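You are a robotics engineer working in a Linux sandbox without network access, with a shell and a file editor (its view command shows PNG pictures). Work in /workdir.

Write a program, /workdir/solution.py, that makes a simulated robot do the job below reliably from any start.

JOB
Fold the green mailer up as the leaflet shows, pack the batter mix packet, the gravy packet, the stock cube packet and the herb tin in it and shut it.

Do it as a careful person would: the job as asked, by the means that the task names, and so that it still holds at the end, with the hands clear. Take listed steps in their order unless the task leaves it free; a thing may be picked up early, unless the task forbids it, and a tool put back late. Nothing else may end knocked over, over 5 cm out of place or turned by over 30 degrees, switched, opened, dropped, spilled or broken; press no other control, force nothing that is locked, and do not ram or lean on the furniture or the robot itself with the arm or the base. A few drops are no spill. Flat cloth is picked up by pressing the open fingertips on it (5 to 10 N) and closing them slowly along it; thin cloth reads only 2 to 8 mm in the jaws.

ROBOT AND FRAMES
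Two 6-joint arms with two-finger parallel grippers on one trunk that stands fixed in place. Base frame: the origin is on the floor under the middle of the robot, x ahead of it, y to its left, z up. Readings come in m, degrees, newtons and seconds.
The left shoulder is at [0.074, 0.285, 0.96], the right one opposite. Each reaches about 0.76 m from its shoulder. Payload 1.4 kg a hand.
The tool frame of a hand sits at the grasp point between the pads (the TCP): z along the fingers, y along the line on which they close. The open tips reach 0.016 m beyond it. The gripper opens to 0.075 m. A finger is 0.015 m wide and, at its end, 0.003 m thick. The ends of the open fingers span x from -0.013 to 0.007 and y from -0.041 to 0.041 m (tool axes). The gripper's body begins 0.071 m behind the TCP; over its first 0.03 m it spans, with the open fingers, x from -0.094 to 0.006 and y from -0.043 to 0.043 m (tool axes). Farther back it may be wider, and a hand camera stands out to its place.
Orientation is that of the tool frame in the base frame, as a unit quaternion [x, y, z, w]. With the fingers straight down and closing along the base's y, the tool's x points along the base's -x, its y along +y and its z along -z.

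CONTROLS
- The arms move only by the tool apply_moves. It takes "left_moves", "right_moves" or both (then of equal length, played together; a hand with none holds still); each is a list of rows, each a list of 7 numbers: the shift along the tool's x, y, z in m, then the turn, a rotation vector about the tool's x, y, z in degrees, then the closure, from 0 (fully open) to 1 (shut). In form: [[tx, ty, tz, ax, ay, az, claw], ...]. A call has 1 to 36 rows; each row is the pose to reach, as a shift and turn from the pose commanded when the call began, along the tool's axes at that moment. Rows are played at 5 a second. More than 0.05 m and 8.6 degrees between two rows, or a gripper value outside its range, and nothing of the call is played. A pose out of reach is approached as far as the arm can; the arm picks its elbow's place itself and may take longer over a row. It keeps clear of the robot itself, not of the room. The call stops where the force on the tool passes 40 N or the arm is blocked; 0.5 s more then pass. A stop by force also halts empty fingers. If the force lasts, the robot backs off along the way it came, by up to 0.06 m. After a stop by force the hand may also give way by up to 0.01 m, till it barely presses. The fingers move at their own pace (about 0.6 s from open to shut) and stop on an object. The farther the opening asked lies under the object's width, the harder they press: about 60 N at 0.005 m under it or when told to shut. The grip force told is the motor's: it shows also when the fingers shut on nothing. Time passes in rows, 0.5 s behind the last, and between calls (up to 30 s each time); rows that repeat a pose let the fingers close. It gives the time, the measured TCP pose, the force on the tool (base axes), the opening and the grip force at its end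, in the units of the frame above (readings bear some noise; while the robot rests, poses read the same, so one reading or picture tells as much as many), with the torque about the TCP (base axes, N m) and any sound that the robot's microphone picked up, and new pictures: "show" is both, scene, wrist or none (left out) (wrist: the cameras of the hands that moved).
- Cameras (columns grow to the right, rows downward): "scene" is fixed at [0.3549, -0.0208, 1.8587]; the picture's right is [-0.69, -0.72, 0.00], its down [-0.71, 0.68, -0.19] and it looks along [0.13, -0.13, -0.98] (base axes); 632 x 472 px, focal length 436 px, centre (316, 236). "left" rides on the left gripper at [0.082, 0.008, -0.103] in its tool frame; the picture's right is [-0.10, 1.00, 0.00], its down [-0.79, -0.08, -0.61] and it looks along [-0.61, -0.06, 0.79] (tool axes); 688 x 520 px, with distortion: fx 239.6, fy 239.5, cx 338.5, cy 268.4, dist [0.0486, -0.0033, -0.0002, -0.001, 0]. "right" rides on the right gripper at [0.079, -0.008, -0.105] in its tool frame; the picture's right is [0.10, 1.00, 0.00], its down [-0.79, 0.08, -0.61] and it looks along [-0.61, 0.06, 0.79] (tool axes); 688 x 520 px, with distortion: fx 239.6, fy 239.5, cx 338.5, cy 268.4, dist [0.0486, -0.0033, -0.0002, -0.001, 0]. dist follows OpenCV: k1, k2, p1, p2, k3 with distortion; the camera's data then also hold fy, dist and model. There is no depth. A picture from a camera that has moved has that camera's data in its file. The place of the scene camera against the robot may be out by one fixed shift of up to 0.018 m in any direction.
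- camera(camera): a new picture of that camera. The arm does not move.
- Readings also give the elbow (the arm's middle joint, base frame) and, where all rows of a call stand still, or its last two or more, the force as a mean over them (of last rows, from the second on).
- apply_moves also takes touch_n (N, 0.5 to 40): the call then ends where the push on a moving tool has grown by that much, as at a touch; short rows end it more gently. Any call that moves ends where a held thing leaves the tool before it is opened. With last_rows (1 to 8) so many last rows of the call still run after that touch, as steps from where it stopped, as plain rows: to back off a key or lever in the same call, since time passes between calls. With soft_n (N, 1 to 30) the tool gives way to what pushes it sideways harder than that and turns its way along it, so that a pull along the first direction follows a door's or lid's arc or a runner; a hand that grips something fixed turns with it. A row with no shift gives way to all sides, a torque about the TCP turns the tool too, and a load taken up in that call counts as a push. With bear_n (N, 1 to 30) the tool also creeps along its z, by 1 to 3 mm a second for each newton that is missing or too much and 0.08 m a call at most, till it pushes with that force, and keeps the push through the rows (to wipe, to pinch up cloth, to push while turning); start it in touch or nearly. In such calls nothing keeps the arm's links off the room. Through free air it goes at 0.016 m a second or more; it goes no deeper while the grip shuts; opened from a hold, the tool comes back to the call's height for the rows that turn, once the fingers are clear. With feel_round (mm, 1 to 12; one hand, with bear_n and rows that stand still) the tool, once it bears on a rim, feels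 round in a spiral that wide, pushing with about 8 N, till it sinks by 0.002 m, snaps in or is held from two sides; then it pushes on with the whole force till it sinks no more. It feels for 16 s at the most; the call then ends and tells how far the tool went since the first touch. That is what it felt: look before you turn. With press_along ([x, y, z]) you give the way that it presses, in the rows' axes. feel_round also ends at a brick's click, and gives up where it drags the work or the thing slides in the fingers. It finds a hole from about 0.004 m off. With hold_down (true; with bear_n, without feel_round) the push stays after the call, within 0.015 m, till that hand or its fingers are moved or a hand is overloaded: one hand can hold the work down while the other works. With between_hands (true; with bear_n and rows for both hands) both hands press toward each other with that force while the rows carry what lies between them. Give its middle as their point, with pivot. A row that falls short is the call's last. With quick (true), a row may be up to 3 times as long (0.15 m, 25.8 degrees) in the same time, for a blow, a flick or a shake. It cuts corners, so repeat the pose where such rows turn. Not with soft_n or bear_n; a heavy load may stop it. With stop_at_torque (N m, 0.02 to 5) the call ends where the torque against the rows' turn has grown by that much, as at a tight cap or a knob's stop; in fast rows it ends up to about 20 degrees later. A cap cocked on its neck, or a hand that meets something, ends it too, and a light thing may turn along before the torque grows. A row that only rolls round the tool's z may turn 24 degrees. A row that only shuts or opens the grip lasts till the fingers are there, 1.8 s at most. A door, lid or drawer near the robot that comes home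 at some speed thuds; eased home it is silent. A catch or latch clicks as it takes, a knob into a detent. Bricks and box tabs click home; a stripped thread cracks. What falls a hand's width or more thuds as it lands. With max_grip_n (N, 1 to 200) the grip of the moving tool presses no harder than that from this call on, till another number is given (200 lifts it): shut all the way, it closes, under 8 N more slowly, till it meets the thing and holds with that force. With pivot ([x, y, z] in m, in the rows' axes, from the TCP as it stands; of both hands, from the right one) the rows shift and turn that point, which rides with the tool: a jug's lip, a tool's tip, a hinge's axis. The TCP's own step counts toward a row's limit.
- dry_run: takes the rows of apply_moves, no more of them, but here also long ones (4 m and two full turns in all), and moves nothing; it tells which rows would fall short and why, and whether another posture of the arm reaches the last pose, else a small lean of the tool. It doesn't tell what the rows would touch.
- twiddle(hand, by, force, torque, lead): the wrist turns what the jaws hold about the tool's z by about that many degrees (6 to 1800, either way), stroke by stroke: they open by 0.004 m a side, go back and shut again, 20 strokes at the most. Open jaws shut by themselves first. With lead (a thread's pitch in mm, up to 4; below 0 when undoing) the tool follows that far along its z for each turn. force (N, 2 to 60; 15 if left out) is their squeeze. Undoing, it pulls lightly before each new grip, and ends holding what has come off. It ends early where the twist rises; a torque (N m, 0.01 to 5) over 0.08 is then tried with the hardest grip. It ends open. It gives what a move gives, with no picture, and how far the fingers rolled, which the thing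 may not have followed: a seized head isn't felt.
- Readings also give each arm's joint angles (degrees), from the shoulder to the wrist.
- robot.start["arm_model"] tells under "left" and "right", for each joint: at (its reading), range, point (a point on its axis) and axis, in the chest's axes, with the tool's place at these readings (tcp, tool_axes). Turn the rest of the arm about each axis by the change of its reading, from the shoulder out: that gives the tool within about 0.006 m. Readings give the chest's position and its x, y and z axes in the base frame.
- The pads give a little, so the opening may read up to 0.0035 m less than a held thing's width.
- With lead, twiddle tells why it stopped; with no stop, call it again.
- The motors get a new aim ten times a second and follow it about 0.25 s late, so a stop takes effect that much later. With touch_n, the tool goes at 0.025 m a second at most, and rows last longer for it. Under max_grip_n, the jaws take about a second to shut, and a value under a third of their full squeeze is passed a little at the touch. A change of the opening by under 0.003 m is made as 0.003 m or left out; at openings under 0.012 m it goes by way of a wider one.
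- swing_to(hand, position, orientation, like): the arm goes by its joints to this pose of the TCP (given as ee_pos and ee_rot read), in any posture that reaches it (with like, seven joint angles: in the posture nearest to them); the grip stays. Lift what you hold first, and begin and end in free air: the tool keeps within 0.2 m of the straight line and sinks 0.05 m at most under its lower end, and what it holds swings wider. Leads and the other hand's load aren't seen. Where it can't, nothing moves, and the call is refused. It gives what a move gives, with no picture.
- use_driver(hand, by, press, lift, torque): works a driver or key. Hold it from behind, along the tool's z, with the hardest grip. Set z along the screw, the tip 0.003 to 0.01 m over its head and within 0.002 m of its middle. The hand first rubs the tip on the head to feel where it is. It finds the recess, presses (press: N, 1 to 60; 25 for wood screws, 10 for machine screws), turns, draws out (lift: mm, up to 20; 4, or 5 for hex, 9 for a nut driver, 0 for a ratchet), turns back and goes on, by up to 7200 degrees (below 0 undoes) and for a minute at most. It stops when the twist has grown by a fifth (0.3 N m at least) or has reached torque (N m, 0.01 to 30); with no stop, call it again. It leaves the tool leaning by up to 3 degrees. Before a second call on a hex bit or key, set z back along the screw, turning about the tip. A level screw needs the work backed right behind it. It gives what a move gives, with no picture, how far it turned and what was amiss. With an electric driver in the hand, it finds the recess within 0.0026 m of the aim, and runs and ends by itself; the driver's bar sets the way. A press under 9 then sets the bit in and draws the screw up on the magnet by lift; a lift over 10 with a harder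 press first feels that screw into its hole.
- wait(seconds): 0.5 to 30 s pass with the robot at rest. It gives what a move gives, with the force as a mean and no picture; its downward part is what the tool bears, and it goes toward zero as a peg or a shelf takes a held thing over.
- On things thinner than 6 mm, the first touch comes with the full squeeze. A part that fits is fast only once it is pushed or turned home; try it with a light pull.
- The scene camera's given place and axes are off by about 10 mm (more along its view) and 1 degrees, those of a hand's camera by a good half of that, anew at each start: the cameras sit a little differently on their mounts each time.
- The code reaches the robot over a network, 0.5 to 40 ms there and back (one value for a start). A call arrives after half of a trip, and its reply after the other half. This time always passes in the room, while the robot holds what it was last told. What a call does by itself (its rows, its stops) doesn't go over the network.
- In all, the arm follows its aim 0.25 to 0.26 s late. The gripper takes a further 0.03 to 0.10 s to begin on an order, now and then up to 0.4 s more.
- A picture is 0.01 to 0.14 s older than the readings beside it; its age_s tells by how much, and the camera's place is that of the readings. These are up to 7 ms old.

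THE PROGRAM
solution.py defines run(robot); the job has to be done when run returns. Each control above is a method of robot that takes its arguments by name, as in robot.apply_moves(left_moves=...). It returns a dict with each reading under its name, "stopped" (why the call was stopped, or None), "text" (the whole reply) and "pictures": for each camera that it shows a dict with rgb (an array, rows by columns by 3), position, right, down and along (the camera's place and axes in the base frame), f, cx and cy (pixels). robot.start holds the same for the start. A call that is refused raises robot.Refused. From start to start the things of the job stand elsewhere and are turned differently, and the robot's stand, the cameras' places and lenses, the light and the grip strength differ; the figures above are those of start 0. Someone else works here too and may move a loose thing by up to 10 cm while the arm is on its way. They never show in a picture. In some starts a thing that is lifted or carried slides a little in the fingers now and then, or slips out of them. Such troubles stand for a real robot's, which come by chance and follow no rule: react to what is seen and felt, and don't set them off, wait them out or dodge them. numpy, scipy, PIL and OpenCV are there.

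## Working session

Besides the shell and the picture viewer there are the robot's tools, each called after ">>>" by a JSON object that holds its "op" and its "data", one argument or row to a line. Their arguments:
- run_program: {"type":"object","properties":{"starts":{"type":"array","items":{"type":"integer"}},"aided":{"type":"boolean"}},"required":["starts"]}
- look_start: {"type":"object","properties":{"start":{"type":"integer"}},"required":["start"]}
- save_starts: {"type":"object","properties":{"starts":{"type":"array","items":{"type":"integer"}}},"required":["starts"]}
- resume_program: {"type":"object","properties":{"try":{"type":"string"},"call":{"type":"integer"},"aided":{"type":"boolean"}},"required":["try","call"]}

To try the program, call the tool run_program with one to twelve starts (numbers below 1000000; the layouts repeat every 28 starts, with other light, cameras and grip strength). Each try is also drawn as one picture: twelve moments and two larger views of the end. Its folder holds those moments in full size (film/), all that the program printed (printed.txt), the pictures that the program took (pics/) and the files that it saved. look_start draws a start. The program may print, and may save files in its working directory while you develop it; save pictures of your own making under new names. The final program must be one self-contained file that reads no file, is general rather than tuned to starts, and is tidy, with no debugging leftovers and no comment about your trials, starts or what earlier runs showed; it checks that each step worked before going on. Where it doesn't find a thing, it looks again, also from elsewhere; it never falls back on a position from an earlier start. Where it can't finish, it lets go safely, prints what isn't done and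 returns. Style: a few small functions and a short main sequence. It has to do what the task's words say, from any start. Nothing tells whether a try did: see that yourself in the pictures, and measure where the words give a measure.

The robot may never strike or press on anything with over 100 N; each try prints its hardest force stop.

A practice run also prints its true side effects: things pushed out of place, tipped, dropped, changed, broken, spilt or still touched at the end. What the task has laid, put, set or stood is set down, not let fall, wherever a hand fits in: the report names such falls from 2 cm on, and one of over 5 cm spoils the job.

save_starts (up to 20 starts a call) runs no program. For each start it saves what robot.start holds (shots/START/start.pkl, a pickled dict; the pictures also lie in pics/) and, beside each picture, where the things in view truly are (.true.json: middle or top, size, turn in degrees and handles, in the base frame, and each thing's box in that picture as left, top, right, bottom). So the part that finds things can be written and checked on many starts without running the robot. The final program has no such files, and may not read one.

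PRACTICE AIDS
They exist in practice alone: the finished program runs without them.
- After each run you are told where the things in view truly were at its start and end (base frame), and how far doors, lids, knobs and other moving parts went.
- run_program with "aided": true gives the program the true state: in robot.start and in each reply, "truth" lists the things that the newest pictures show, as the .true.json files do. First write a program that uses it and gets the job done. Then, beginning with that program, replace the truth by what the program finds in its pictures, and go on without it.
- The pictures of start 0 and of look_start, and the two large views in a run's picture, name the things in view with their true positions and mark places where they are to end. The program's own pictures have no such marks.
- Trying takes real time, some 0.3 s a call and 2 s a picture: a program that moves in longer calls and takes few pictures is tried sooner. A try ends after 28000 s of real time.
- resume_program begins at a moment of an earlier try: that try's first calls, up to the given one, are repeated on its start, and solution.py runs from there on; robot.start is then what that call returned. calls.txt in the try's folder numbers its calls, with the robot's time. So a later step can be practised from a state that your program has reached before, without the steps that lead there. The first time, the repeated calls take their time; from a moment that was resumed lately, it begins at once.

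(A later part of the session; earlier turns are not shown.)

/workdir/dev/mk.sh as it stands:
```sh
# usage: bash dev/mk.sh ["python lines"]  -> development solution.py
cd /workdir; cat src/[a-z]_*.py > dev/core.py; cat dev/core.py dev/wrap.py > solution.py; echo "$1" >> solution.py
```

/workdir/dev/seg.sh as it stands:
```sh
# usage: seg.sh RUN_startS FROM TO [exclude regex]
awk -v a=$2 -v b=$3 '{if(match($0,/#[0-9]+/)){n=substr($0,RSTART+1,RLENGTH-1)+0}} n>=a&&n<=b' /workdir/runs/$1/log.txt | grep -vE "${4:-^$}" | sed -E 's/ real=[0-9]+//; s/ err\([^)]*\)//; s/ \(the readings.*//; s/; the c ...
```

```bash
cd /workdir; d=$(ls -d runs/136_* | head -1); bash dev/seg.sh $(basename $d) 405 700 'GAP|bear_down' | cut -c1-140
```

```text
== #405 fold_side right 0 t=565
== #405 set_back right 0 t=565
#407 LOOK r 0.97 d(-3 0 2)
#409 set_back r(125 114 122) e(1 2 -1) F(2 -3 0) g0 
#413 set_back r(121 89 131) e(-2 1 3) F(-1 2 -1) g0 
#414 set_back r(205 104 142) e(1 5 1) F(0 3 1) g0 B=86 
#417 LOOK sr 0.72 at(384 181 -88) B~87/86
#419 LOOK r 0.92 d(0 1 1)
#420 roll_side r(252 -40 51) e(1 -5 -4) F(0 1 0) g0 
#429 roll_side r(134 -13 104) e(0 -3 -3) F(1 -1 -1) g30 RO=84 RT=3 
#437 roll_side r(103 -7 32) e(1 5 3) F(-1 -1 2) g45 RO=90 RT=99 RI=51 
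#438 squeeze_side r(94 -7 33) e(-9 3 5) F(1 -2 2) g32 
#439 grip r(98 -7 33) e(-5 3 5) F(4 0 3) g22 RT=94 RI=68
#440 squeeze_side r(105 -9 34) e(2 1 4) F(7 -3 2) g13 RFe=90 RBe=90 RT=76 RI=104 
#441 grip r(106 -12 29) e(3 -2 -1) F(3 -1 1) g20 RT=79 RI=100
   !#442 heard click, click
#443 squeeze_side r(102 -9 36) e(-1 1 0) F(-3 2 0) g20 
#444 grip r(105 -9 35) e(2 1 -1) F(0 0 0) g9 RT=81
#447 withdraw<fold_side r(102 -5 112) e(-1 5 1) F(-1 1 0) g38 RI=98 
#448 travel<stand_back r(200 -40 147) e(0 0 -3) F(-2 2 0) g0 B=88 
#450 LOOK sr 0.66 at(387 179 -88) RO~89/90
#458 LOOK slr 0.80 at(390 179 -88)
== #458 fold_side left 0 t=632
```

```bash
cd /workdir; cp -r src src_137; bash dev/mk.sh "STOP=r'^(?!slide|lift_front|pack).* 4\$'"
```

```text
(no output)
```

>>> {"op": "run_program", "data": {
  "starts": [132,133,134,135,136,137,138,139,140,141,142,143],
  "aided": true
}}

```text
start 132: the program ran to its end; ended at 1286 s after 945 calls; force stops 0; side effects: none; picture: runs/137_start132/film.png
truly, at the start (base frame, m): green mailer middle [0.34, 0.195, 0.741], turned -93.0 degrees; batter mix packet middle [0.244, -0.121, 0.755], turned -1.0 degrees; green mailer inside top [0.344, 0.195, 0.743], turned -93.0 degrees; gravy packet middle [0.239, -0.195, 0.754], turned -7.0 degrees; stock cube packet middle [0.233, -0.269, 0.753], turned -2.0 degrees; herb tin middle [0.227, -0.343, 0.754], turned -8.0 degrees; small steel tray middle [0.236, -0.229, 0.746], turned -5.0 degrees; green mailer right front ear middle [0.235, 0.066, 0.741], turned to -0.0 degrees (shut 90.0, open 0.0); green mailer right outer wall middle [0.333, 0.054, 0.741], turned to 0.0 degrees (shut 90.0, open 0.0); green mailer right wall top middle [0.331, 0.019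, 0.741], turned to 0.0 degrees (shut 90.0, open 0.0); green mailer right inner wall middle [0.329, -0.017, 0.741], turned to 0.0 degrees (shut 90.0, open 0.0); green mailer front wall middle [0.242, 0.201, 0.741], turned to 0.0 degrees (shut 90.0, open 0.0); green mailer right back ear middle [0.431, 0.055, 0.741], turned to 0.0 degrees (shut 90.0, open 0.0); green mailer back wall middle [0.439, 0.19, 0.741], turned to -0.0 degrees (shut 90.0, open 0.0); green mailer right lid wing middle [0.531, 0.063, 0.741], turned to 0.0 degrees (shut 90.0, open 0.0); green mailer left front ear middle [0.25, 0.335, 0.741], turned to -0.0 degrees (shut 90.0, open 0.0)
truly, at the end (base frame, m): green mailer middle [0.391, 0.197, 0.741], turned -87.0 degrees; green mailer left wall top middle [0.385, 0.302, 0.807], turned to 81.7 degrees (shut 90.0, open 0.0); green mailer left outer wall middle [0.384, 0.305, 0.774], turned to 89.6 degrees (shut 90.0, open 0.0); green mailer left lid wing middle [0.385, 0.294, 0.78], turned to 89.1 degrees (shut 90.0, open 0.0); green mailer left inner wall middle [0.385, 0.298, 0.775], turned to 97.6 degrees (shut 90.0, open 0.0); green mailer right wall top middle [0.396, 0.092, 0.807], turned to 86.0 degrees (shut 90.0, open 0.0); green mailer right outer wall middle [0.397, 0.089, 0.774], turned to 89.6 degrees (shut 90.0, open 0.0); green mailer right inner wall middle [0.396, 0.096, 0.775], turned to 93.4 degrees (shut 90.0, open 0.0); green mailer right lid wing middle [0.396, 0.101, 0.78], turned to 92.4 degrees (shut 90.0, open 0.0); green mailer lid middle [0.391, 0.197, 0.804], turned to 90.9 degrees (shut 90.0, open 0.0); green mailer front wall middle [0.324, 0.193, 0.774], turned to 89.2 degrees (shut 90.0, open 0.0); green mailer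 tuck flap middle [0.327, 0.194, 0.773], turned to 88.8 degrees (shut 90.0, open 0.0); green mailer back wall middle [0.456, 0.201, 0.774], turned to 91.2 degrees (shut 90.0, open 0.0); small steel tray middle [0.236, -0.229, 0.746], turned -5.0 degrees
truly, parts that move: green mailer right front ear turns from 90 (shut) to 0 (open) degrees: -0 at the start, -55.2 to 157.3 on the way, 89.6 at the end; green mailer right outer wall turns from 90 (shut) to 0 (open) degrees: 0 at the start, 0 to 90.4 on the way, 89.6 at the end; green mailer right wall top turns from 90 (shut) to 0 (open) degrees: 0 at the start, -0.4 to 99.7 on the way, 86 at the end; green mailer right inner wall turns from 90 (shut) to 0 (open) degrees: 0 at the start, -0.3 to 110.4 on the way, 93.4 at the end; green mailer front wall turns from 90 (shut) to 0 (open) degrees: 0 at the start, 0 to 155.1 on the way, 89.2 at the end; green mailer right back ear turns from 90 (shut) to 0 (open) degrees: 0 at the start, -49.6 to 157.8 on the way, 90 at the end; green mailer back wall turns from 90 (shut) to 0 (open) degrees: -0 at the start, -0.1 to 154.2 on the way, 91.2 at the end; green mailer right lid wing turns from 90 (shut) to 0 (open) degrees: 0 at the start, 0 to 160.3 on the way, 92.4 at the end
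== #945 END t=1286 real=2542

start 133: the program ran to its end; ended at 1334 s after 960 calls; force stops 0; side effects: none; picture: runs/137_start133/film.png
truly, at the start (base frame, m): green mailer middle [0.414, 0.092, 0.741], turned -101.0 degrees; batter mix packet middle [0.533, -0.244, 0.755], turned -33.0 degrees; green mailer inside top [0.418, 0.091, 0.743], turned -101.0 degrees; gravy packet middle [0.489, -0.304, 0.754], turned -38.0 degrees; stock cube packet middle [0.445, -0.363, 0.753], turned -34.0 degrees; herb tin middle [0.401, -0.423, 0.754], turned -39.0 degrees; green mailer right front ear middle [0.291, -0.021, 0.741], turned to -0.0 degrees (shut 90.0, open 0.0); green mailer front wall middle [0.317, 0.112, 0.741], turned to 0.0 degrees (shut 90.0, open 0.0); green mailer right outer wall middle [0.386, -0.046, 0.741], turned to 0.0 degrees (shut 90.0, open 0.0); green mailer right wall top middle [0.378, -0.081, 0.741], turned to 0.0 degrees (shut 90.0, open 0.0); green mailer right inner wall middle [0.371, -0.116, 0.741], turned to 0.0 degrees (shut 90.0, open 0.0); green mailer left front ear middle [0.345, 0.243, 0.741], turned to -0.0 degrees (shut 90.0, open 0.0); green mailer right back ear middle [0.483, -0.06, 0.741], turned to 0.0 degrees (shut 90.0, open 0.0); green mailer back wall middle [0.511, 0.072, 0.741], turned to -0.0 degrees (shut 90.0, open 0.0); green mailer left outer wall middle [0.442, 0.23, 0.741], turned to 0.0 degrees (shut 90.0, open 0.0); green mailer left wall top middle [0.449, 0.265, 0.741], turned to 0.0 degrees (shut 90.0, open 0.0)
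truly, at the end (base frame, m): green mailer left wall top middle [0.373, 0.294, 0.807], turned to 82.8 degrees (shut 90.0, open 0.0); green mailer left outer wall middle [0.373, 0.297, 0.774], turned to 89.6 degrees (shut 90.0, open 0.0); green mailer left lid wing middle [0.373, 0.286, 0.78], turned to 89.1 degrees (shut 90.0, open 0.0); green mailer left inner wall middle [0.373, 0.29, 0.775], turned to 96.5 degrees (shut 90.0, open 0.0); green mailer right wall top middle [0.381, 0.084, 0.806], turned to 94.7 degrees (shut 90.0, open 0.0); green mailer right outer wall middle [0.381, 0.081, 0.774], turned to 89.6 degrees (shut 90.0, open 0.0); green mailer right inner wall middle [0.381, 0.088, 0.774], turned to 84.6 degrees (shut 90.0, open 0.0); green mailer right lid wing middle [0.38, 0.093, 0.78], turned to 92.9 degrees (shut 90.0, open 0.0); green mailer lid middle [0.377, 0.189, 0.804], turned to 90.9 degrees (shut 90.0, open 0.0); green mailer front wall middle [0.31, 0.186, 0.774], turned to 89.3 degrees (shut 90.0, open 0.0); green mailer tuck flap middle [0.313, 0.187, 0.773], turned to 88.7 degrees (shut 90.0, open 0.0); green mailer back wall middle [0.443, 0.191, 0.774], turned to 91.1 degrees (shut 90.0, open 0.0); small steel tray middle [0.469, -0.331, 0.746], turned -36.0 degrees
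truly, parts that move: green mailer right front ear turns from 90 (shut) to 0 (open) degrees: -0 at the start, -26.9 to 158.7 on the way, 89.6 at the end; green mailer front wall turns from 90 (shut) to 0 (open) degrees: 0 at the start, 0 to 146.2 on the way, 89.3 at the end; green mailer right outer wall turns from 90 (shut) to 0 (open) degrees: 0 at the start, 0 to 90.4 on the way, 89.6 at the end; green mailer right wall top turns from 90 (shut) to 0 (open) degrees: 0 at the start, -1.1 to 98 on the way, 94.7 at the end; green mailer right inner wall turns from 90 (shut) to 0 (open) degrees: 0 at the start, -1 to 100.2 on the way, 84.6 at the end; green mailer left front ear turns from 90 (shut) to 0 (open) degrees: -0 at the start, -26.9 to 154 on the way, 89.6 at the end; green mailer right back ear turns from 90 (shut) to 0 (open) degrees: 0 at the start, -18.4 to 161.8 on the way, 90 at the end; green mailer back wall turns from 90 (shut) to 0 (open) degrees: -0 at the start, -0 to 144.4 on the way, 91.1 at the end
== #960 END t=1334 real=2727

start 134: the program ran to its end; ended at 1303 s after 964 calls; force stops 0; side effects: none; picture: runs/137_start134/film.png
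truly, at the start (base frame, m): green mailer middle [0.424, 0.2, 0.741], turned -27.0 degrees; batter mix packet middle [0.523, -0.161, 0.755], turned 16.0 degrees; green mailer inside top [0.426, 0.203, 0.743], turned -27.0 degrees; gravy packet middle [0.54, -0.233, 0.754], turned 11.0 degrees; stock cube packet middle [0.557, -0.305, 0.753], turned 15.0 degrees; herb tin middle [0.574, -0.377, 0.754], turned 10.0 degrees; green mailer front wall middle [0.379, 0.111, 0.741], turned to 0.0 degrees (shut 90.0, open 0.0); green mailer left front ear middle [0.259, 0.173, 0.741], turned to -0.0 degrees (shut 90.0, open 0.0); green mailer left outer wall middle [0.298, 0.263, 0.741], turned to -0.0 degrees (shut 90.0, open 0.0); green mailer right front ear middle [0.5, 0.052, 0.741], turned to -0.0 degrees (shut 90.0, open 0.0); green mailer left wall top middle [0.266, 0.279, 0.741], turned to -0.0 degrees (shut 90.0, open 0.0); green mailer left inner wall middle [0.234, 0.295, 0.741], turned to -0.0 degrees (shut 90.0, open 0.0); green mailer right outer wall middle [0.55, 0.136, 0.741], turned to 0.0 degrees (shut 90.0, open 0.0); green mailer back wall middle [0.469, 0.288, 0.741], turned to -0.0 degrees (shut 90.0, open 0.0); green mailer left back ear middle [0.347, 0.348, 0.741], turned to 0.0 degrees (shut 90.0, open 0.0); green mailer right wall top middle [0.582, 0.12, 0.741], turned to 0.0 degrees (shut 90.0, open 0.0)
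truly, at the end (base frame, m): green mailer middle [0.373, 0.194, 0.741], turned -87.0 degrees; green mailer left wall top middle [0.367, 0.299, 0.807], turned to 84.4 degrees (shut 90.0, open 0.0); green mailer left outer wall middle [0.367, 0.302, 0.774], turned to 89.6 degrees (shut 90.0, open 0.0); green mailer left lid wing middle [0.367, 0.291, 0.78], turned to 89.1 degrees (shut 90.0, open 0.0); green mailer left inner wall middle [0.367, 0.295, 0.775], turned to 95.0 degrees (shut 90.0, open 0.0); green mailer right wall top middle [0.378, 0.089, 0.807], turned to 85.2 degrees (shut 90.0, open 0.0); green mailer right outer wall middle [0.379, 0.086, 0.774], turned to 89.6 degrees (shut 90.0, open 0.0); green mailer right inner wall middle [0.378, 0.093, 0.775], turned to 94.2 degrees (shut 90.0, open 0.0); green mailer right lid wing middle [0.378, 0.097, 0.78], turned to 89.9 degrees (shut 90.0, open 0.0); green mailer lid middle [0.373, 0.194, 0.804], turned to 90.9 degrees (shut 90.0, open 0.0); green mailer front wall middle [0.306, 0.19, 0.774], turned to 89.2 degrees (shut 90.0, open 0.0); green mailer tuck flap middle [0.309, 0.191, 0.773], turned to 88.8 degrees (shut 90.0, open 0.0); green mailer back wall middle [0.438, 0.198, 0.774], turned to 91.2 degrees (shut 90.0, open 0.0); small steel tray middle [0.548, -0.266, 0.746], turned 13.0 degrees
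truly, parts that move: green mailer front wall turns from 90 (shut) to 0 (open) degrees: 0 at the start, 0 to 154.9 on the way, 89.2 at the end; green mailer left front ear turns from 90 (shut) to 0 (open) degrees: -0 at the start, -58 to 154.3 on the way, 89.6 at the end; green mailer left outer wall turns from 90 (shut) to 0 (open) degrees: -0 at the start, -0 to 90.4 on the way, 89.6 at the end; green mailer right front ear turns from 90 (shut) to 0 (open) degrees: -0 at the start, -54.3 to 159.1 on the way, 89.6 at the end; green mailer left wall top turns from 90 (shut) to 0 (open) degrees: -0 at the start, -0 to 99.7 on the way, 84.4 at the end; green mailer left inner wall turns from 90 (shut) to 0 (open) degrees: -0 at the start, -0 to 96.7 on the way, 95 at the end; green mailer right outer wall turns from 90 (shut) to 0 (open) degrees: 0 at the start, -0.1 to 90.4 on the way, 89.6 at the end; green mailer back wall turns from 90 (shut) to 0 (open) degrees: -0 at the start, -0 to 156.1 on the way, 91.2 at the end
Stopped in pack_item: the herb tin didn't get to its place
== #964 END t=1303 real=2503

start 135: the program ran to its end; ended at 1255 s after 937 calls; force stops 0; side effects: none; picture: runs/137_start135/film.png
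truly, at the start (base frame, m): green mailer middle [0.483, 0.165, 0.741], turned -150.0 degrees; batter mix packet middle [0.577, -0.483, 0.755], turned -173.0 degrees; green mailer inside top [0.485, 0.162, 0.743], turned -150.0 degrees; gravy packet middle [0.572, -0.409, 0.754], turned -179.0 degrees; stock cube packet middle [0.568, -0.335, 0.753], turned -174.0 degrees; herb tin middle [0.563, -0.261, 0.754], turned -180.0 degrees; green mailer right inner wall middle [0.299, 0.06, 0.741], turned to 0.0 degrees (shut 90.0, open 0.0); green mailer right wall top middle [0.329, 0.077, 0.741], turned to 0.0 degrees (shut 90.0, open 0.0); green mailer right outer wall middle [0.36, 0.095, 0.741], turned to 0.0 degrees (shut 90.0, open 0.0); green mailer right back ear middle [0.414, 0.014, 0.741], turned to 0.0 degrees (shut 90.0, open 0.0); green mailer right front ear middle [0.317, 0.183, 0.741], turned to -0.0 degrees (shut 90.0, open 0.0); green mailer right lid wing middle [0.476, -0.067, 0.741], turned to 0.0 degrees (shut 90.0, open 0.0); green mailer back wall middle [0.532, 0.079, 0.741], turned to -0.0 degrees (shut 90.0, open 0.0); green mailer front wall middle [0.433, 0.251, 0.741], turned to 0.0 degrees (shut 90.0, open 0.0); green mailer lid middle [0.58, -0.005, 0.741], turned to 0.0 degrees (shut 90.0, open 0.0); green mailer tuck flap middle [0.627, -0.086, 0.741], turned to -0.0 degrees (shut 90.0, open 0.0)
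truly, at the end (base frame, m): green mailer left wall top middle [0.38, 0.292, 0.807], turned to 83.7 degrees (shut 90.0, open 0.0); green mailer left outer wall middle [0.38, 0.295, 0.774], turned to 89.6 degrees (shut 90.0, open 0.0); green mailer left lid wing middle [0.38, 0.284, 0.78], turned to 89.1 degrees (shut 90.0, open 0.0); green mailer left inner wall middle [0.38, 0.288, 0.775], turned to 95.6 degrees (shut 90.0, open 0.0); green mailer right wall top middle [0.392, 0.082, 0.807], turned to 88.2 degrees (shut 90.0, open 0.0); green mailer right outer wall middle [0.392, 0.079, 0.774], turned to 89.6 degrees (shut 90.0, open 0.0); green mailer right inner wall middle [0.392, 0.086, 0.775], turned to 91.2 degrees (shut 90.0, open 0.0); green mailer right lid wing middle [0.391, 0.091, 0.78], turned to 93.0 degrees (shut 90.0, open 0.0); green mailer lid middle [0.386, 0.187, 0.804], turned to 90.9 degrees (shut 90.0, open 0.0); green mailer front wall middle [0.319, 0.183, 0.774], turned to 89.2 degrees (shut 90.0, open 0.0); green mailer tuck flap middle [0.322, 0.183, 0.773], turned to 88.8 degrees (shut 90.0, open 0.0); green mailer back wall middle [0.452, 0.191, 0.774], turned to 91.2 degrees (shut 90.0, open 0.0); small steel tray middle [0.57, -0.375, 0.746], turned -177.0 degrees
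truly, parts that move: green mailer right inner wall turns from 90 (shut) to 0 (open) degrees: 0 at the start, 0 to 99.8 on the way, 91.2 at the end; green mailer right wall top turns from 90 (shut) to 0 (open) degrees: 0 at the start, 0 to 98.4 on the way, 88.2 at the end; green mailer right outer wall turns from 90 (shut) to 0 (open) degrees: 0 at the start, 0 to 90.4 on the way, 89.6 at the end; green mailer right back ear turns from 90 (shut) to 0 (open) degrees: 0 at the start, -60.6 to 155.3 on the way, 90 at the end; green mailer right front ear turns from 90 (shut) to 0 (open) degrees: -0 at the start, -52.9 to 153.9 on the way, 89.6 at the end; green mailer right lid wing turns from 90 (shut) to 0 (open) degrees: 0 at the start, 0 to 162.2 on the way, 93 at the end; green mailer back wall turns from 90 (shut) to 0 (open) degrees: -0 at the start, -0 to 157.8 on the way, 91.2 at the end; green mailer front wall turns from 90 (shut) to 0 (open) degrees: 0 at the start, 0 to 154.2 on the way, 89.2 at the end
Stopped in pack_item: the gravy packet didn't get to its place
== #937 END t=1255 real=2437

start 136: the program ran to its end; ended at 1291 s after 955 calls; force stops 0; side effects: none; picture: runs/137_start136/film.png
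truly, at the start (base frame, m): green mailer middle [0.408, 0.207, 0.741], turned -109.0 degrees; batter mix packet middle [0.427, -0.161, 0.755], turned 16.0 degrees; green mailer inside top [0.411, 0.205, 0.743], turned -109.0 degrees; gravy packet middle [0.443, -0.233, 0.754], turned 11.0 degrees; stock cube packet middle [0.46, -0.305, 0.753], turned 15.0 degrees; herb tin middle [0.477, -0.377, 0.754], turned 10.0 degrees; green mailer right front ear middle [0.272, 0.111, 0.741], turned to -0.0 degrees (shut 90.0, open 0.0); green mailer right outer wall middle [0.362, 0.073, 0.741], turned to 0.0 degrees (shut 90.0, open 0.0); green mailer right wall top middle [0.351, 0.039, 0.741], turned to 0.0 degrees (shut 90.0, open 0.0); green mailer right inner wall middle [0.339, 0.006, 0.741], turned to 0.0 degrees (shut 90.0, open 0.0); green mailer front wall middle [0.314, 0.239, 0.741], turned to 0.0 degrees (shut 90.0, open 0.0); green mailer right back ear middle [0.457, 0.048, 0.741], turned to 0.0 degrees (shut 90.0, open 0.0); green mailer back wall middle [0.501, 0.175, 0.741], turned to -0.0 degrees (shut 90.0, open 0.0); green mailer left front ear middle [0.358, 0.366, 0.741], turned to -0.0 degrees (shut 90.0, open 0.0); green mailer right lid wing middle [0.556, 0.028, 0.741], turned to 0.0 degrees (shut 90.0, open 0.0); green mailer left outer wall middle [0.453, 0.34, 0.741], turned to 0.0 degrees (shut 90.0, open 0.0)
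truly, at the end (base frame, m): green mailer left wall top middle [0.398, 0.282, 0.807], turned to 82.4 degrees (shut 90.0, open 0.0); green mailer left outer wall middle [0.398, 0.285, 0.774], turned to 89.6 degrees (shut 90.0, open 0.0); green mailer left lid wing middle [0.398, 0.274, 0.78], turned to 89.1 degrees (shut 90.0, open 0.0); green mailer left inner wall middle [0.398, 0.278, 0.775], turned to 97.0 degrees (shut 90.0, open 0.0); green mailer right wall top middle [0.397, 0.072, 0.806], turned to 92.1 degrees (shut 90.0, open 0.0); green mailer right outer wall middle [0.397, 0.068, 0.774], turned to 89.6 degrees (shut 90.0, open 0.0); green mailer right inner wall middle [0.397, 0.075, 0.774], turned to 87.3 degrees (shut 90.0, open 0.0); green mailer right lid wing middle [0.397, 0.081, 0.78], turned to 92.4 degrees (shut 90.0, open 0.0); green mailer lid middle [0.398, 0.177, 0.804], turned to 90.9 degrees (shut 90.0, open 0.0); green mailer front wall middle [0.331, 0.177, 0.774], turned to 89.2 degrees (shut 90.0, open 0.0); green mailer tuck flap middle [0.334, 0.177, 0.773], turned to 88.8 degrees (shut 90.0, open 0.0); green mailer back wall middle [0.464, 0.176, 0.774], turned to 91.2 degrees (shut 90.0, open 0.0); small steel tray middle [0.451, -0.266, 0.746], turned 13.0 degrees
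truly, parts that move: green mailer right front ear turns from 90 (shut) to 0 (open) degrees: -0 at the start, -55 to 163.9 on the way, 89.6 at the end; green mailer right outer wall turns from 90 (shut) to 0 (open) degrees: 0 at the start, 0 to 90.4 on the way, 89.6 at the end; green mailer right wall top turns from 90 (shut) to 0 (open) degrees: 0 at the start, -0.9 to 98.3 on the way, 92.1 at the end; green mailer right inner wall turns from 90 (shut) to 0 (open) degrees: 0 at the start, -0.7 to 100 on the way, 87.3 at the end; green mailer front wall turns from 90 (shut) to 0 (open) degrees: 0 at the start, 0 to 154.1 on the way, 89.2 at the end; green mailer right back ear turns from 90 (shut) to 0 (open) degrees: 0 at the start, -27.9 to 160.2 on the way, 90 at the end; green mailer back wall turns from 90 (shut) to 0 (open) degrees: -0 at the start, -0 to 148.2 on the way, 91.2 at the end; green mailer left front ear turns from 90 (shut) to 0 (open) degrees: -0 at the start, -55 to 154.5 on the way, 89.6 at the end
== #955 END t=1291 real=2605

start 137: the program ran to its end; ended at 1401 s after 1040 calls; force stops 0; side effects: none; picture: runs/137_start137/film.png
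truly, at the start (base frame, m): green mailer middle [0.461, 0.276, 0.741], turned -84.0 degrees; batter mix packet middle [0.385, -0.156, 0.755], turned 80.0 degrees; green mailer inside top [0.465, 0.276, 0.743], turned -84.0 degrees; gravy packet middle [0.457, -0.172, 0.754], turned 75.0 degrees; stock cube packet middle [0.529, -0.188, 0.753], turned 79.0 degrees; herb tin middle [0.602, -0.204, 0.754], turned 74.0 degrees; green mailer right front ear middle [0.378, 0.131, 0.741], turned to -0.0 degrees (shut 90.0, open 0.0); green mailer front wall middle [0.362, 0.265, 0.741], turned to 0.0 degrees (shut 90.0, open 0.0); green mailer right outer wall middle [0.476, 0.136, 0.741], turned to 0.0 degrees (shut 90.0, open 0.0); green mailer right wall top middle [0.479, 0.1, 0.741], turned to 0.0 degrees (shut 90.0, open 0.0); green mailer right inner wall middle [0.483, 0.065, 0.741], turned to 0.0 degrees (shut 90.0, open 0.0); green mailer right back ear middle [0.572, 0.152, 0.741], turned to 0.0 degrees (shut 90.0, open 0.0); green mailer left front ear middle [0.349, 0.4, 0.741], turned to -0.0 degrees (shut 90.0, open 0.0); pot stand frame middle [0.555, -0.565, 0.749], turned -90.0 degrees; green mailer back wall middle [0.559, 0.286, 0.741], turned to -0.0 degrees (shut 90.0, open 0.0); green mailer left outer wall middle [0.446, 0.416, 0.741], turned to 0.0 degrees (shut 90.0, open 0.0)
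truly, at the end (base frame, m): green mailer left wall top middle [0.371, 0.301, 0.807], turned to 82.0 degrees (shut 90.0, open 0.0); green mailer left outer wall middle [0.371, 0.304, 0.774], turned to 89.6 degrees (shut 90.0, open 0.0); green mailer left lid wing middle [0.371, 0.293, 0.78], turned to 89.1 degrees (shut 90.0, open 0.0); green mailer left inner wall middle [0.371, 0.297, 0.775], turned to 97.3 degrees (shut 90.0, open 0.0); green mailer right wall top middle [0.378, 0.09, 0.807], turned to 80.6 degrees (shut 90.0, open 0.0); green mailer right outer wall middle [0.378, 0.087, 0.774], turned to 89.7 degrees (shut 90.0, open 0.0); green mailer right inner wall middle [0.378, 0.094, 0.776], turned to 98.7 degrees (shut 90.0, open 0.0); green mailer right lid wing middle [0.377, 0.099, 0.78], turned to 92.1 degrees (shut 90.0, open 0.0); green mailer lid middle [0.374, 0.195, 0.804], turned to 90.9 degrees (shut 90.0, open 0.0); green mailer front wall middle [0.307, 0.193, 0.774], turned to 89.2 degrees (shut 90.0, open 0.0); green mailer tuck flap middle [0.31, 0.193, 0.773], turned to 88.8 degrees (shut 90.0, open 0.0); green mailer back wall middle [0.44, 0.198, 0.774], turned to 91.2 degrees (shut 90.0, open 0.0); small steel tray middle [0.49, -0.179, 0.746], turned 77.0 degrees
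truly, parts that move: green mailer right front ear turns from 90 (shut) to 0 (open) degrees: -0 at the start, -48.5 to 156 on the way, 89.6 at the end; green mailer front wall turns from 90 (shut) to 0 (open) degrees: 0 at the start, 0 to 152.3 on the way, 89.2 at the end; green mailer right outer wall turns from 90 (shut) to 0 (open) degrees: 0 at the start, 0 to 90.4 on the way, 89.7 at the end; green mailer right wall top turns from 90 (shut) to 0 (open) degrees: 0 at the start, 0 to 94.8 on the way, 80.6 at the end; green mailer right inner wall turns from 90 (shut) to 0 (open) degrees: 0 at the start, 0 to 103.6 on the way, 98.7 at the end; green mailer right back ear turns from 90 (shut) to 0 (open) degrees: 0 at the start, -46.1 to 157.4 on the way, 90 at the end; green mailer left front ear turns from 90 (shut) to 0 (open) degrees: -0 at the start, -48.5 to 159.9 on the way, 89.6 at the end; green mailer back wall turns from 90 (shut) to 0 (open) degrees: -0 at the start, -0.1 to 153.5 on the way, 91.2 at the end
Stopped in pack_item: the jaws missed the batter mix packet
Stopped in pack_item: the batter mix packet didn't get to its place
== #1040 END t=1401 real=2686

start 138: the program ran to its end; ended at 1254 s after 902 calls; force stops 0; side effects: none; picture: runs/137_start138/film.png
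truly, at the start (base frame, m): green mailer middle [0.388, 0.104, 0.741], turned -56.0 degrees; batter mix packet middle [0.546, -0.287, 0.755], turned -73.0 degrees; green mailer inside top [0.391, 0.106, 0.743], turned -56.0 degrees; gravy packet middle [0.474, -0.305, 0.754], turned -78.0 degrees; stock cube packet middle [0.402, -0.323, 0.753], turned -74.0 degrees; herb tin middle [0.331, -0.342, 0.754], turned -79.0 degrees; green mailer front wall middle [0.306, 0.049, 0.741], turned to 0.0 degrees (shut 90.0, open 0.0); green mailer right front ear middle [0.382, -0.062, 0.741], turned to -0.0 degrees (shut 90.0, open 0.0); green mailer left front ear middle [0.231, 0.161, 0.741], turned to -0.0 degrees (shut 90.0, open 0.0); small steel tray middle [0.441, -0.314, 0.746], turned -76.0 degrees; green mailer right outer wall middle [0.466, -0.013, 0.741], turned to 0.0 degrees (shut 90.0, open 0.0); green mailer left outer wall middle [0.309, 0.221, 0.741], turned to 0.0 degrees (shut 90.0, open 0.0); green mailer right wall top middle [0.486, -0.043, 0.741], turned to 0.0 degrees (shut 90.0, open 0.0); green mailer left wall top middle [0.289, 0.251, 0.741], turned to 0.0 degrees (shut 90.0, open 0.0); green mailer right inner wall middle [0.506, -0.072, 0.741], turned to 0.0 degrees (shut 90.0, open 0.0); green mailer back wall middle [0.47, 0.159, 0.741], turned to -0.0 degrees (shut 90.0, open 0.0)
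truly, at the end (base frame, m): green mailer left wall top middle [0.38, 0.29, 0.807], turned to 82.9 degrees (shut 90.0, open 0.0); green mailer left outer wall middle [0.38, 0.293, 0.774], turned to 89.6 degrees (shut 90.0, open 0.0); green mailer left lid wing middle [0.38, 0.282, 0.78], turned to 89.1 degrees (shut 90.0, open 0.0); green mailer left inner wall middle [0.38, 0.286, 0.775], turned to 96.4 degrees (shut 90.0, open 0.0); green mailer right wall top middle [0.389, 0.079, 0.807], turned to 82.7 degrees (shut 90.0, open 0.0); green mailer right outer wall middle [0.389, 0.076, 0.774], turned to 89.6 degrees (shut 90.0, open 0.0); green mailer right inner wall middle [0.389, 0.083, 0.775], turned to 96.6 degrees (shut 90.0, open 0.0); green mailer right lid wing middle [0.388, 0.088, 0.78], turned to 90.2 degrees (shut 90.0, open 0.0); green mailer lid middle [0.385, 0.185, 0.804], turned to 90.9 degrees (shut 90.0, open 0.0); green mailer front wall middle [0.318, 0.182, 0.774], turned to 89.2 degrees (shut 90.0, open 0.0); green mailer tuck flap middle [0.321, 0.182, 0.773], turned to 88.8 degrees (shut 90.0, open 0.0); green mailer back wall middle [0.45, 0.187, 0.774], turned to 91.2 degrees (shut 90.0, open 0.0); small steel tray middle [0.441, -0.314, 0.746], turned -76.0 degrees
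truly, parts that move: green mailer front wall turns from 90 (shut) to 0 (open) degrees: 0 at the start, 0 to 149 on the way, 89.2 at the end; green mailer right front ear turns from 90 (shut) to 0 (open) degrees: -0 at the start, -35.6 to 156.8 on the way, 89.6 at the end; green mailer left front ear turns from 90 (shut) to 0 (open) degrees: -0 at the start, -35.6 to 157.8 on the way, 89.6 at the end; green mailer right outer wall turns from 90 (shut) to 0 (open) degrees: 0 at the start, 0 to 90.4 on the way, 89.6 at the end; green mailer left outer wall turns from 90 (shut) to 0 (open) degrees: 0 at the start, 0 to 90.4 on the way, 89.6 at the end; green mailer right wall top turns from 90 (shut) to 0 (open) degrees: 0 at the start, -0.9 to 92.2 on the way, 82.7 at the end; green mailer left wall top turns from 90 (shut) to 0 (open) degrees: 0 at the start, 0 to 98.1 on the way, 82.9 at the end; green mailer right inner wall turns from 90 (shut) to 0 (open) degrees: 0 at the start, -0.7 to 100.6 on the way, 96.6 at the end
== #902 END t=1254 real=2494

start 139: the program ran to its end; ended at 1312 s after 960 calls; force stops 0; side effects: none; picture: runs/137_start139/film.png
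truly, at the start (base frame, m): green mailer middle [0.372, 0.143, 0.741], turned -79.0 degrees; batter mix packet middle [0.325, -0.185, 0.755], turned -17.0 degrees; green mailer inside top [0.376, 0.144, 0.743], turned -79.0 degrees; gravy packet middle [0.299, -0.254, 0.754], turned -22.0 degrees; stock cube packet middle [0.274, -0.324, 0.753], turned -18.0 degrees; herb tin middle [0.248, -0.393, 0.754], turned -23.0 degrees; small steel tray middle [0.287, -0.286, 0.746], turned -20.0 degrees; green mailer right front ear middle [0.301, -0.007, 0.741], turned to -0.0 degrees (shut 90.0, open 0.0); green mailer front wall middle [0.275, 0.125, 0.741], turned to 0.0 degrees (shut 90.0, open 0.0); green mailer right outer wall middle [0.398, 0.005, 0.741], turned to 0.0 degrees (shut 90.0, open 0.0); green mailer right wall top middle [0.405, -0.03, 0.741], turned to 0.0 degrees (shut 90.0, open 0.0); green mailer right inner wall middle [0.411, -0.065, 0.741], turned to 0.0 degrees (shut 90.0, open 0.0); green mailer right back ear middle [0.493, 0.029, 0.741], turned to 0.0 degrees (shut 90.0, open 0.0); green mailer left front ear middle [0.251, 0.258, 0.741], turned to -0.0 degrees (shut 90.0, open 0.0); green mailer back wall middle [0.469, 0.162, 0.741], turned to -0.0 degrees (shut 90.0, open 0.0); green mailer left outer wall middle [0.346, 0.282, 0.741], turned to 0.0 degrees (shut 90.0, open 0.0)
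truly, at the end (base frame, m): green mailer middle [0.392, 0.186, 0.741], turned -89.0 degrees; green mailer left wall top middle [0.39, 0.291, 0.807], turned to 83.6 degrees (shut 90.0, open 0.0); green mailer left outer wall middle [0.39, 0.295, 0.774], turned to 89.6 degrees (shut 90.0, open 0.0); green mailer left lid wing middle [0.39, 0.283, 0.78], turned to 89.1 degrees (shut 90.0, open 0.0); green mailer left inner wall middle [0.39, 0.288, 0.775], turned to 95.7 degrees (shut 90.0, open 0.0); green mailer right wall top middle [0.394, 0.081, 0.807], turned to 83.3 degrees (shut 90.0, open 0.0); green mailer right outer wall middle [0.395, 0.078, 0.774], turned to 89.6 degrees (shut 90.0, open 0.0); green mailer right inner wall middle [0.394, 0.085, 0.775], turned to 96.0 degrees (shut 90.0, open 0.0); green mailer right lid wing middle [0.394, 0.091, 0.78], turned to 94.9 degrees (shut 90.0, open 0.0); green mailer lid middle [0.392, 0.186, 0.804], turned to 90.9 degrees (shut 90.0, open 0.0); green mailer front wall middle [0.325, 0.185, 0.774], turned to 89.2 degrees (shut 90.0, open 0.0); green mailer tuck flap middle [0.328, 0.185, 0.773], turned to 88.8 degrees (shut 90.0, open 0.0); green mailer back wall middle [0.458, 0.188, 0.774], turned to 91.2 degrees (shut 90.0, open 0.0); small steel tray middle [0.287, -0.286, 0.746], turned -20.0 degrees
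truly, parts that move: green mailer right front ear turns from 90 (shut) to 0 (open) degrees: -0 at the start, -36.4 to 159.7 on the way, 89.6 at the end; green mailer front wall turns from 90 (shut) to 0 (open) degrees: 0 at the start, 0 to 149.1 on the way, 89.2 at the end; green mailer right outer wall turns from 90 (shut) to 0 (open) degrees: 0 at the start, 0 to 90.4 on the way, 89.6 at the end; green mailer right wall top turns from 90 (shut) to 0 (open) degrees: 0 at the start, -0.9 to 99.4 on the way, 83.3 at the end; green mailer right inner wall turns from 90 (shut) to 0 (open) degrees: 0 at the start, -0.8 to 99.8 on the way, 96 at the end; green mailer right back ear turns from 90 (shut) to 0 (open) degrees: 0 at the start, -27.9 to 157.7 on the way, 90 at the end; green mailer left front ear turns from 90 (shut) to 0 (open) degrees: -0 at the start, -36.4 to 152.6 on the way, 89.6 at the end; green mailer back wall turns from 90 (shut) to 0 (open) degrees: -0 at the start, -0 to 148.3 on the way, 91.2 at the end
Stopped in pack_item: the jaws missed the batter mix packet
== #960 END t=1312 real=2637

start 140: the program ran to its end; ended at 1265 s after 934 calls; force stops 0; side effects: none; picture: runs/137_start140/film.png
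truly, at the start (base frame, m): green mailer middle [0.436, 0.118, 0.741], turned -87.0 degrees; batter mix packet middle [0.554, -0.396, 0.755], turned -133.0 degrees; green mailer inside top [0.44, 0.118, 0.743], turned -87.0 degrees; gravy packet middle [0.502, -0.343, 0.754], turned -138.0 degrees; stock cube packet middle [0.45, -0.29, 0.753], turned -134.0 degrees; herb tin middle [0.399, -0.238, 0.754], turned -139.0 degrees; green mailer right front ear middle [0.345, -0.021, 0.741], turned to -0.0 degrees (shut 90.0, open 0.0); green mailer front wall middle [0.337, 0.113, 0.741], turned to 0.0 degrees (shut 90.0, open 0.0); green mailer right outer wall middle [0.443, -0.023, 0.741], turned to 0.0 degrees (shut 90.0, open 0.0); green mailer right wall top middle [0.445, -0.059, 0.741], turned to 0.0 degrees (shut 90.0, open 0.0); green mailer right inner wall middle [0.446, -0.094, 0.741], turned to 0.0 degrees (shut 90.0, open 0.0); green mailer left front ear middle [0.332, 0.248, 0.741], turned to -0.0 degrees (shut 90.0, open 0.0); green mailer right back ear middle [0.54, -0.012, 0.741], turned to 0.0 degrees (shut 90.0, open 0.0); green mailer left outer wall middle [0.429, 0.259, 0.741], turned to 0.0 degrees (shut 90.0, open 0.0); green mailer back wall middle [0.535, 0.123, 0.741], turned to -0.0 degrees (shut 90.0, open 0.0); green mailer left wall top middle [0.428, 0.295, 0.741], turned to 0.0 degrees (shut 90.0, open 0.0)
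truly, at the end (base frame, m): green mailer left wall top middle [0.389, 0.277, 0.807], turned to 81.7 degrees (shut 90.0, open 0.0); green mailer left outer wall middle [0.389, 0.281, 0.774], turned to 89.6 degrees (shut 90.0, open 0.0); green mailer left lid wing middle [0.389, 0.269, 0.78], turned to 89.1 degrees (shut 90.0, open 0.0); green mailer left inner wall middle [0.389, 0.273, 0.775], turned to 97.6 degrees (shut 90.0, open 0.0); green mailer right wall top middle [0.386, 0.067, 0.807], turned to 83.6 degrees (shut 90.0, open 0.0); green mailer right outer wall middle [0.386, 0.064, 0.774], turned to 89.6 degrees (shut 90.0, open 0.0); green mailer right lid wing middle [0.386, 0.075, 0.78], turned to 89.1 degrees (shut 90.0, open 0.0); green mailer right inner wall middle [0.386, 0.071, 0.775], turned to 95.8 degrees (shut 90.0, open 0.0); green mailer lid middle [0.388, 0.172, 0.804], turned to 90.9 degrees (shut 90.0, open 0.0); green mailer front wall middle [0.321, 0.173, 0.774], turned to 89.2 degrees (shut 90.0, open 0.0); green mailer tuck flap middle [0.324, 0.173, 0.773], turned to 88.8 degrees (shut 90.0, open 0.0); green mailer back wall middle [0.453, 0.171, 0.774], turned to 91.2 degrees (shut 90.0, open 0.0); small steel tray middle [0.478, -0.319, 0.746], turned -136.0 degrees
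truly, parts that move: green mailer right front ear turns from 90 (shut) to 0 (open) degrees: -0 at the start, -47.3 to 155.1 on the way, 89.6 at the end; green mailer front wall turns from 90 (shut) to 0 (open) degrees: 0 at the start, 0 to 152.5 on the way, 89.2 at the end; green mailer right outer wall turns from 90 (shut) to 0 (open) degrees: 0 at the start, -0.1 to 90.4 on the way, 89.6 at the end; green mailer right wall top turns from 90 (shut) to 0 (open) degrees: 0 at the start, 0 to 98.5 on the way, 83.6 at the end; green mailer right inner wall turns from 90 (shut) to 0 (open) degrees: 0 at the start, 0 to 104.6 on the way, 95.8 at the end; green mailer left front ear turns from 90 (shut) to 0 (open) degrees: -0 at the start, -49.6 to 160.4 on the way, 89.6 at the end; green mailer right back ear turns from 90 (shut) to 0 (open) degrees: 0 at the start, -57.7 to 151.9 on the way, 90.1 at the end; green mailer left outer wall turns from 90 (shut) to 0 (open) degrees: 0 at the start, 0 to 90.4 on the way, 89.6 at the end
Stopped in pack_item: the herb tin didn't get to its place
== #934 END t=1265 real=2467

start 141: the program ran to its end; ended at 1239 s after 931 calls; force stops 0; side effects: none; picture: runs/137_start141/film.png
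truly, at the start (base frame, m): green mailer middle [0.416, 0.127, 0.741], turned -109.0 degrees; batter mix packet middle [0.386, -0.205, 0.755], turned 83.0 degrees; green mailer inside top [0.42, 0.126, 0.743], turned -109.0 degrees; gravy packet middle [0.459, -0.218, 0.754], turned 78.0 degrees; stock cube packet middle [0.532, -0.231, 0.753], turned 82.0 degrees; herb tin middle [0.605, -0.245, 0.754], turned 77.0 degrees; green mailer right front ear middle [0.279, 0.032, 0.741], turned to -0.0 degrees (shut 90.0, open 0.0); green mailer front wall middle [0.323, 0.16, 0.741], turned to 0.0 degrees (shut 90.0, open 0.0); green mailer right outer wall middle [0.37, -0.006, 0.741], turned to 0.0 degrees (shut 90.0, open 0.0); green mailer right wall top middle [0.358, -0.04, 0.741], turned to 0.0 degrees (shut 90.0, open 0.0); green mailer right inner wall middle [0.346, -0.073, 0.741], turned to 0.0 degrees (shut 90.0, open 0.0); small steel tray middle [0.492, -0.224, 0.746], turned 80.0 degrees; green mailer right back ear middle [0.464, -0.033, 0.741], turned to 0.0 degrees (shut 90.0, open 0.0); green mailer left front ear middle [0.368, 0.287, 0.741], turned to -0.0 degrees (shut 90.0, open 0.0); green mailer back wall middle [0.51, 0.094, 0.741], turned to -0.0 degrees (shut 90.0, open 0.0); green mailer left outer wall middle [0.462, 0.26, 0.741], turned to 0.0 degrees (shut 90.0, open 0.0)
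truly, at the end (base frame, m): green mailer left wall top middle [0.382, 0.299, 0.807], turned to 80.7 degrees (shut 90.0, open 0.0); green mailer left lid wing middle [0.382, 0.291, 0.78], turned to 89.1 degrees (shut 90.0, open 0.0); green mailer left outer wall middle [0.381, 0.302, 0.774], turned to 89.6 degrees (shut 90.0, open 0.0); green mailer left inner wall middle [0.382, 0.295, 0.776], turned to 98.6 degrees (shut 90.0, open 0.0); green mailer right wall top middle [0.389, 0.089, 0.807], turned to 83.2 degrees (shut 90.0, open 0.0); green mailer right outer wall middle [0.39, 0.085, 0.774], turned to 89.6 degrees (shut 90.0, open 0.0); green mailer right inner wall middle [0.389, 0.093, 0.775], turned to 96.2 degrees (shut 90.0, open 0.0); green mailer right lid wing middle [0.389, 0.097, 0.78], turned to 90.1 degrees (shut 90.0, open 0.0); green mailer lid middle [0.386, 0.194, 0.804], turned to 90.9 degrees (shut 90.0, open 0.0); green mailer front wall middle [0.319, 0.191, 0.774], turned to 89.2 degrees (shut 90.0, open 0.0); green mailer tuck flap middle [0.322, 0.191, 0.773], turned to 88.8 degrees (shut 90.0, open 0.0); green mailer back wall middle [0.451, 0.196, 0.774], turned to 91.2 degrees (shut 90.0, open 0.0); small steel tray middle [0.492, -0.224, 0.746], turned 80.0 degrees
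truly, parts that move: green mailer right front ear turns from 90 (shut) to 0 (open) degrees: -0 at the start, -53.5 to 157.5 on the way, 89.6 at the end; green mailer front wall turns from 90 (shut) to 0 (open) degrees: 0 at the start, 0 to 153.8 on the way, 89.2 at the end; green mailer right outer wall turns from 90 (shut) to 0 (open) degrees: 0 at the start, 0 to 90.4 on the way, 89.6 at the end; green mailer right wall top turns from 90 (shut) to 0 (open) degrees: 0 at the start, -0.1 to 98.4 on the way, 83.2 at the end; green mailer right inner wall turns from 90 (shut) to 0 (open) degrees: 0 at the start, -0.1 to 101.1 on the way, 96.2 at the end; green mailer right back ear turns from 90 (shut) to 0 (open) degrees: 0 at the start, -45.5 to 155.2 on the way, 90 at the end; green mailer left front ear turns from 90 (shut) to 0 (open) degrees: -0 at the start, -54.1 to 159.5 on the way, 89.6 at the end; green mailer back wall turns from 90 (shut) to 0 (open) degrees: -0 at the start, -0 to 153.2 on the way, 91.2 at the end
== #931 END t=1239 real=2462

start 142: the program ran to its end; ended at 1236 s after 910 calls; force stops 0; side effects: none; picture: runs/137_start142/film.png
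truly, at the start (base frame, m): green mailer middle [0.401, 0.178, 0.741], turned -127.0 degrees; batter mix packet middle [0.578, -0.393, 0.755], turned -154.0 degrees; green mailer inside top [0.404, 0.176, 0.743], turned -127.0 degrees; gravy packet middle [0.548, -0.325, 0.754], turned -159.0 degrees; stock cube packet middle [0.519, -0.257, 0.753], turned -155.0 degrees; herb tin middle [0.49, -0.189, 0.754], turned -160.0 degrees; green mailer right wall top middle [0.295, 0.037, 0.741], turned to 0.0 degrees (shut 90.0, open 0.0); green mailer right inner wall middle [0.274, 0.008, 0.741], turned to 0.0 degrees (shut 90.0, open 0.0); green mailer right outer wall middle [0.317, 0.065, 0.741], turned to 0.0 degrees (shut 90.0, open 0.0); green mailer right front ear middle [0.242, 0.129, 0.741], turned to -0.0 degrees (shut 90.0, open 0.0); green mailer right back ear middle [0.399, 0.012, 0.741], turned to 0.0 degrees (shut 90.0, open 0.0); green mailer front wall middle [0.322, 0.237, 0.741], turned to 0.0 degrees (shut 90.0, open 0.0); green mailer back wall middle [0.48, 0.119, 0.741], turned to -0.0 degrees (shut 90.0, open 0.0); green mailer right lid wing middle [0.487, -0.037, 0.741], turned to 0.0 degrees (shut 90.0, open 0.0); green mailer lid middle [0.558, 0.061, 0.741], turned to 0.0 degrees (shut 90.0, open 0.0); green mailer left front ear middle [0.403, 0.345, 0.741], turned to -0.0 degrees (shut 90.0, open 0.0)
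truly, at the end (base frame, m): green mailer middle [0.397, 0.188, 0.741], turned -86.0 degrees; green mailer left wall top middle [0.39, 0.293, 0.807], turned to 80.6 degrees (shut 90.0, open 0.0); green mailer left outer wall middle [0.39, 0.296, 0.774], turned to 89.7 degrees (shut 90.0, open 0.0); green mailer left lid wing middle [0.391, 0.285, 0.78], turned to 89.4 degrees (shut 90.0, open 0.0); green mailer left inner wall middle [0.391, 0.289, 0.776], turned to 98.7 degrees (shut 90.0, open 0.0); green mailer right wall top middle [0.405, 0.083, 0.806], turned to 94.0 degrees (shut 90.0, open 0.0); green mailer right outer wall middle [0.405, 0.08, 0.774], turned to 89.6 degrees (shut 90.0, open 0.0); green mailer right inner wall middle [0.404, 0.087, 0.774], turned to 85.3 degrees (shut 90.0, open 0.0); green mailer right lid wing middle [0.404, 0.092, 0.78], turned to 92.1 degrees (shut 90.0, open 0.0); green mailer lid middle [0.398, 0.188, 0.804], turned to 90.9 degrees (shut 90.0, open 0.0); green mailer front wall middle [0.331, 0.183, 0.774], turned to 89.2 degrees (shut 90.0, open 0.0); green mailer tuck flap middle [0.334, 0.184, 0.773], turned to 88.8 degrees (shut 90.0, open 0.0); green mailer back wall middle [0.463, 0.192, 0.774], turned to 91.2 degrees (shut 90.0, open 0.0); small steel tray middle [0.535, -0.294, 0.746], turned -157.0 degrees
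truly, parts that move: green mailer right wall top turns from 90 (shut) to 0 (open) degrees: 0 at the start, -0.1 to 98.3 on the way, 94 at the end; green mailer right inner wall turns from 90 (shut) to 0 (open) degrees: 0 at the start, 0 to 99.2 on the way, 85.3 at the end; green mailer right outer wall turns from 90 (shut) to 0 (open) degrees: 0 at the start, 0 to 90.4 on the way, 89.6 at the end; green mailer right front ear turns from 90 (shut) to 0 (open) degrees: -0 at the start, -49.5 to 155 on the way, 89.6 at the end; green mailer right back ear turns from 90 (shut) to 0 (open) degrees: 0 at the start, -38.1 to 160.4 on the way, 90 at the end; green mailer front wall turns from 90 (shut) to 0 (open) degrees: 0 at the start, 0 to 152.6 on the way, 89.2 at the end; green mailer back wall turns from 90 (shut) to 0 (open) degrees: -0 at the start, -0 to 151.1 on the way, 91.2 at the end; green mailer right lid wing turns from 90 (shut) to 0 (open) degrees: 0 at the start, -0.2 to 159.7 on the way, 92.1 at the end
== #910 END t=1236 real=2472

start 143: the program ran to its end; ended at 1331 s after 989 calls; force stops 0; side effects: none; picture: runs/137_start143/film.png
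truly, at the start (base frame, m): green mailer middle [0.414, 0.246, 0.741], turned -85.0 degrees; batter mix packet middle [0.499, -0.105, 0.755], turned -40.0 degrees; green mailer inside top [0.418, 0.246, 0.743], turned -85.0 degrees; gravy packet middle [0.448, -0.158, 0.754], turned -46.0 degrees; stock cube packet middle [0.397, -0.212, 0.753], turned -41.0 degrees; herb tin middle [0.347, -0.266, 0.754], turned -47.0 degrees; small steel tray middle [0.425, -0.183, 0.746], turned -44.0 degrees; green mailer front wall middle [0.315, 0.237, 0.741], turned to 0.0 degrees (shut 90.0, open 0.0); green mailer right front ear middle [0.328, 0.103, 0.741], turned to -0.0 degrees (shut 90.0, open 0.0); green mailer right outer wall middle [0.426, 0.106, 0.741], turned to 0.0 degrees (shut 90.0, open 0.0); green mailer right wall top middle [0.43, 0.07, 0.741], turned to 0.0 degrees (shut 90.0, open 0.0); green mailer right inner wall middle [0.433, 0.035, 0.741], turned to 0.0 degrees (shut 90.0, open 0.0); green mailer back wall middle [0.512, 0.255, 0.741], turned to -0.0 degrees (shut 90.0, open 0.0); green mailer right back ear middle [0.523, 0.12, 0.741], turned to 0.0 degrees (shut 90.0, open 0.0); green mailer left front ear middle [0.304, 0.371, 0.741], turned to -0.0 degrees (shut 90.0, open 0.0); green mailer left outer wall middle [0.401, 0.386, 0.741], turned to 0.0 degrees (shut 90.0, open 0.0)
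truly, at the end (base frame, m): green mailer left wall top middle [0.369, 0.288, 0.807], turned to 81.7 degrees (shut 90.0, open 0.0); green mailer left outer wall middle [0.369, 0.291, 0.774], turned to 89.6 degrees (shut 90.0, open 0.0); green mailer left lid wing middle [0.369, 0.28, 0.78], turned to 89.1 degrees (shut 90.0, open 0.0); green mailer left inner wall middle [0.369, 0.284, 0.775], turned to 97.6 degrees (shut 90.0, open 0.0); green mailer right wall top middle [0.375, 0.077, 0.807], turned to 84.3 degrees (shut 90.0, open 0.0); green mailer right outer wall middle [0.375, 0.074, 0.774], turned to 89.6 degrees (shut 90.0, open 0.0); green mailer right lid wing middle [0.375, 0.085, 0.78], turned to 89.1 degrees (shut 90.0, open 0.0); green mailer right inner wall middle [0.375, 0.081, 0.775], turned to 95.0 degrees (shut 90.0, open 0.0); green mailer lid middle [0.372, 0.183, 0.804], turned to 90.9 degrees (shut 90.0, open 0.0); small steel tray middle [0.425, -0.183, 0.746], turned -44.0 degrees; green mailer front wall middle [0.305, 0.181, 0.774], turned to 89.2 degrees (shut 90.0, open 0.0); green mailer tuck flap middle [0.308, 0.181, 0.773], turned to 88.8 degrees (shut 90.0, open 0.0); green mailer back wall middle [0.438, 0.184, 0.774], turned to 91.2 degrees (shut 90.0, open 0.0)
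truly, parts that move: green mailer front wall turns from 90 (shut) to 0 (open) degrees: 0 at the start, 0 to 153.3 on the way, 89.2 at the end; green mailer right front ear turns from 90 (shut) to 0 (open) degrees: -0 at the start, -51.5 to 157.4 on the way, 89.6 at the end; green mailer right outer wall turns from 90 (shut) to 0 (open) degrees: 0 at the start, 0 to 90.4 on the way, 89.6 at the end; green mailer right wall top turns from 90 (shut) to 0 (open) degrees: 0 at the start, -0.5 to 99.8 on the way, 84.3 at the end; green mailer right inner wall turns from 90 (shut) to 0 (open) degrees: 0 at the start, -0.4 to 109.8 on the way, 95 at the end; green mailer back wall turns from 90 (shut) to 0 (open) degrees: -0 at the start, -0 to 156.3 on the way, 91.2 at the end; green mailer right back ear turns from 90 (shut) to 0 (open) degrees: 0 at the start, -55.9 to 152.1 on the way, 89.6 at the end; green mailer left front ear turns from 90 (shut) to 0 (open) degrees: -0 at the start, -52.2 to 156.6 on the way, 89.6 at the end
== #989 END t=1331 real=2630
```

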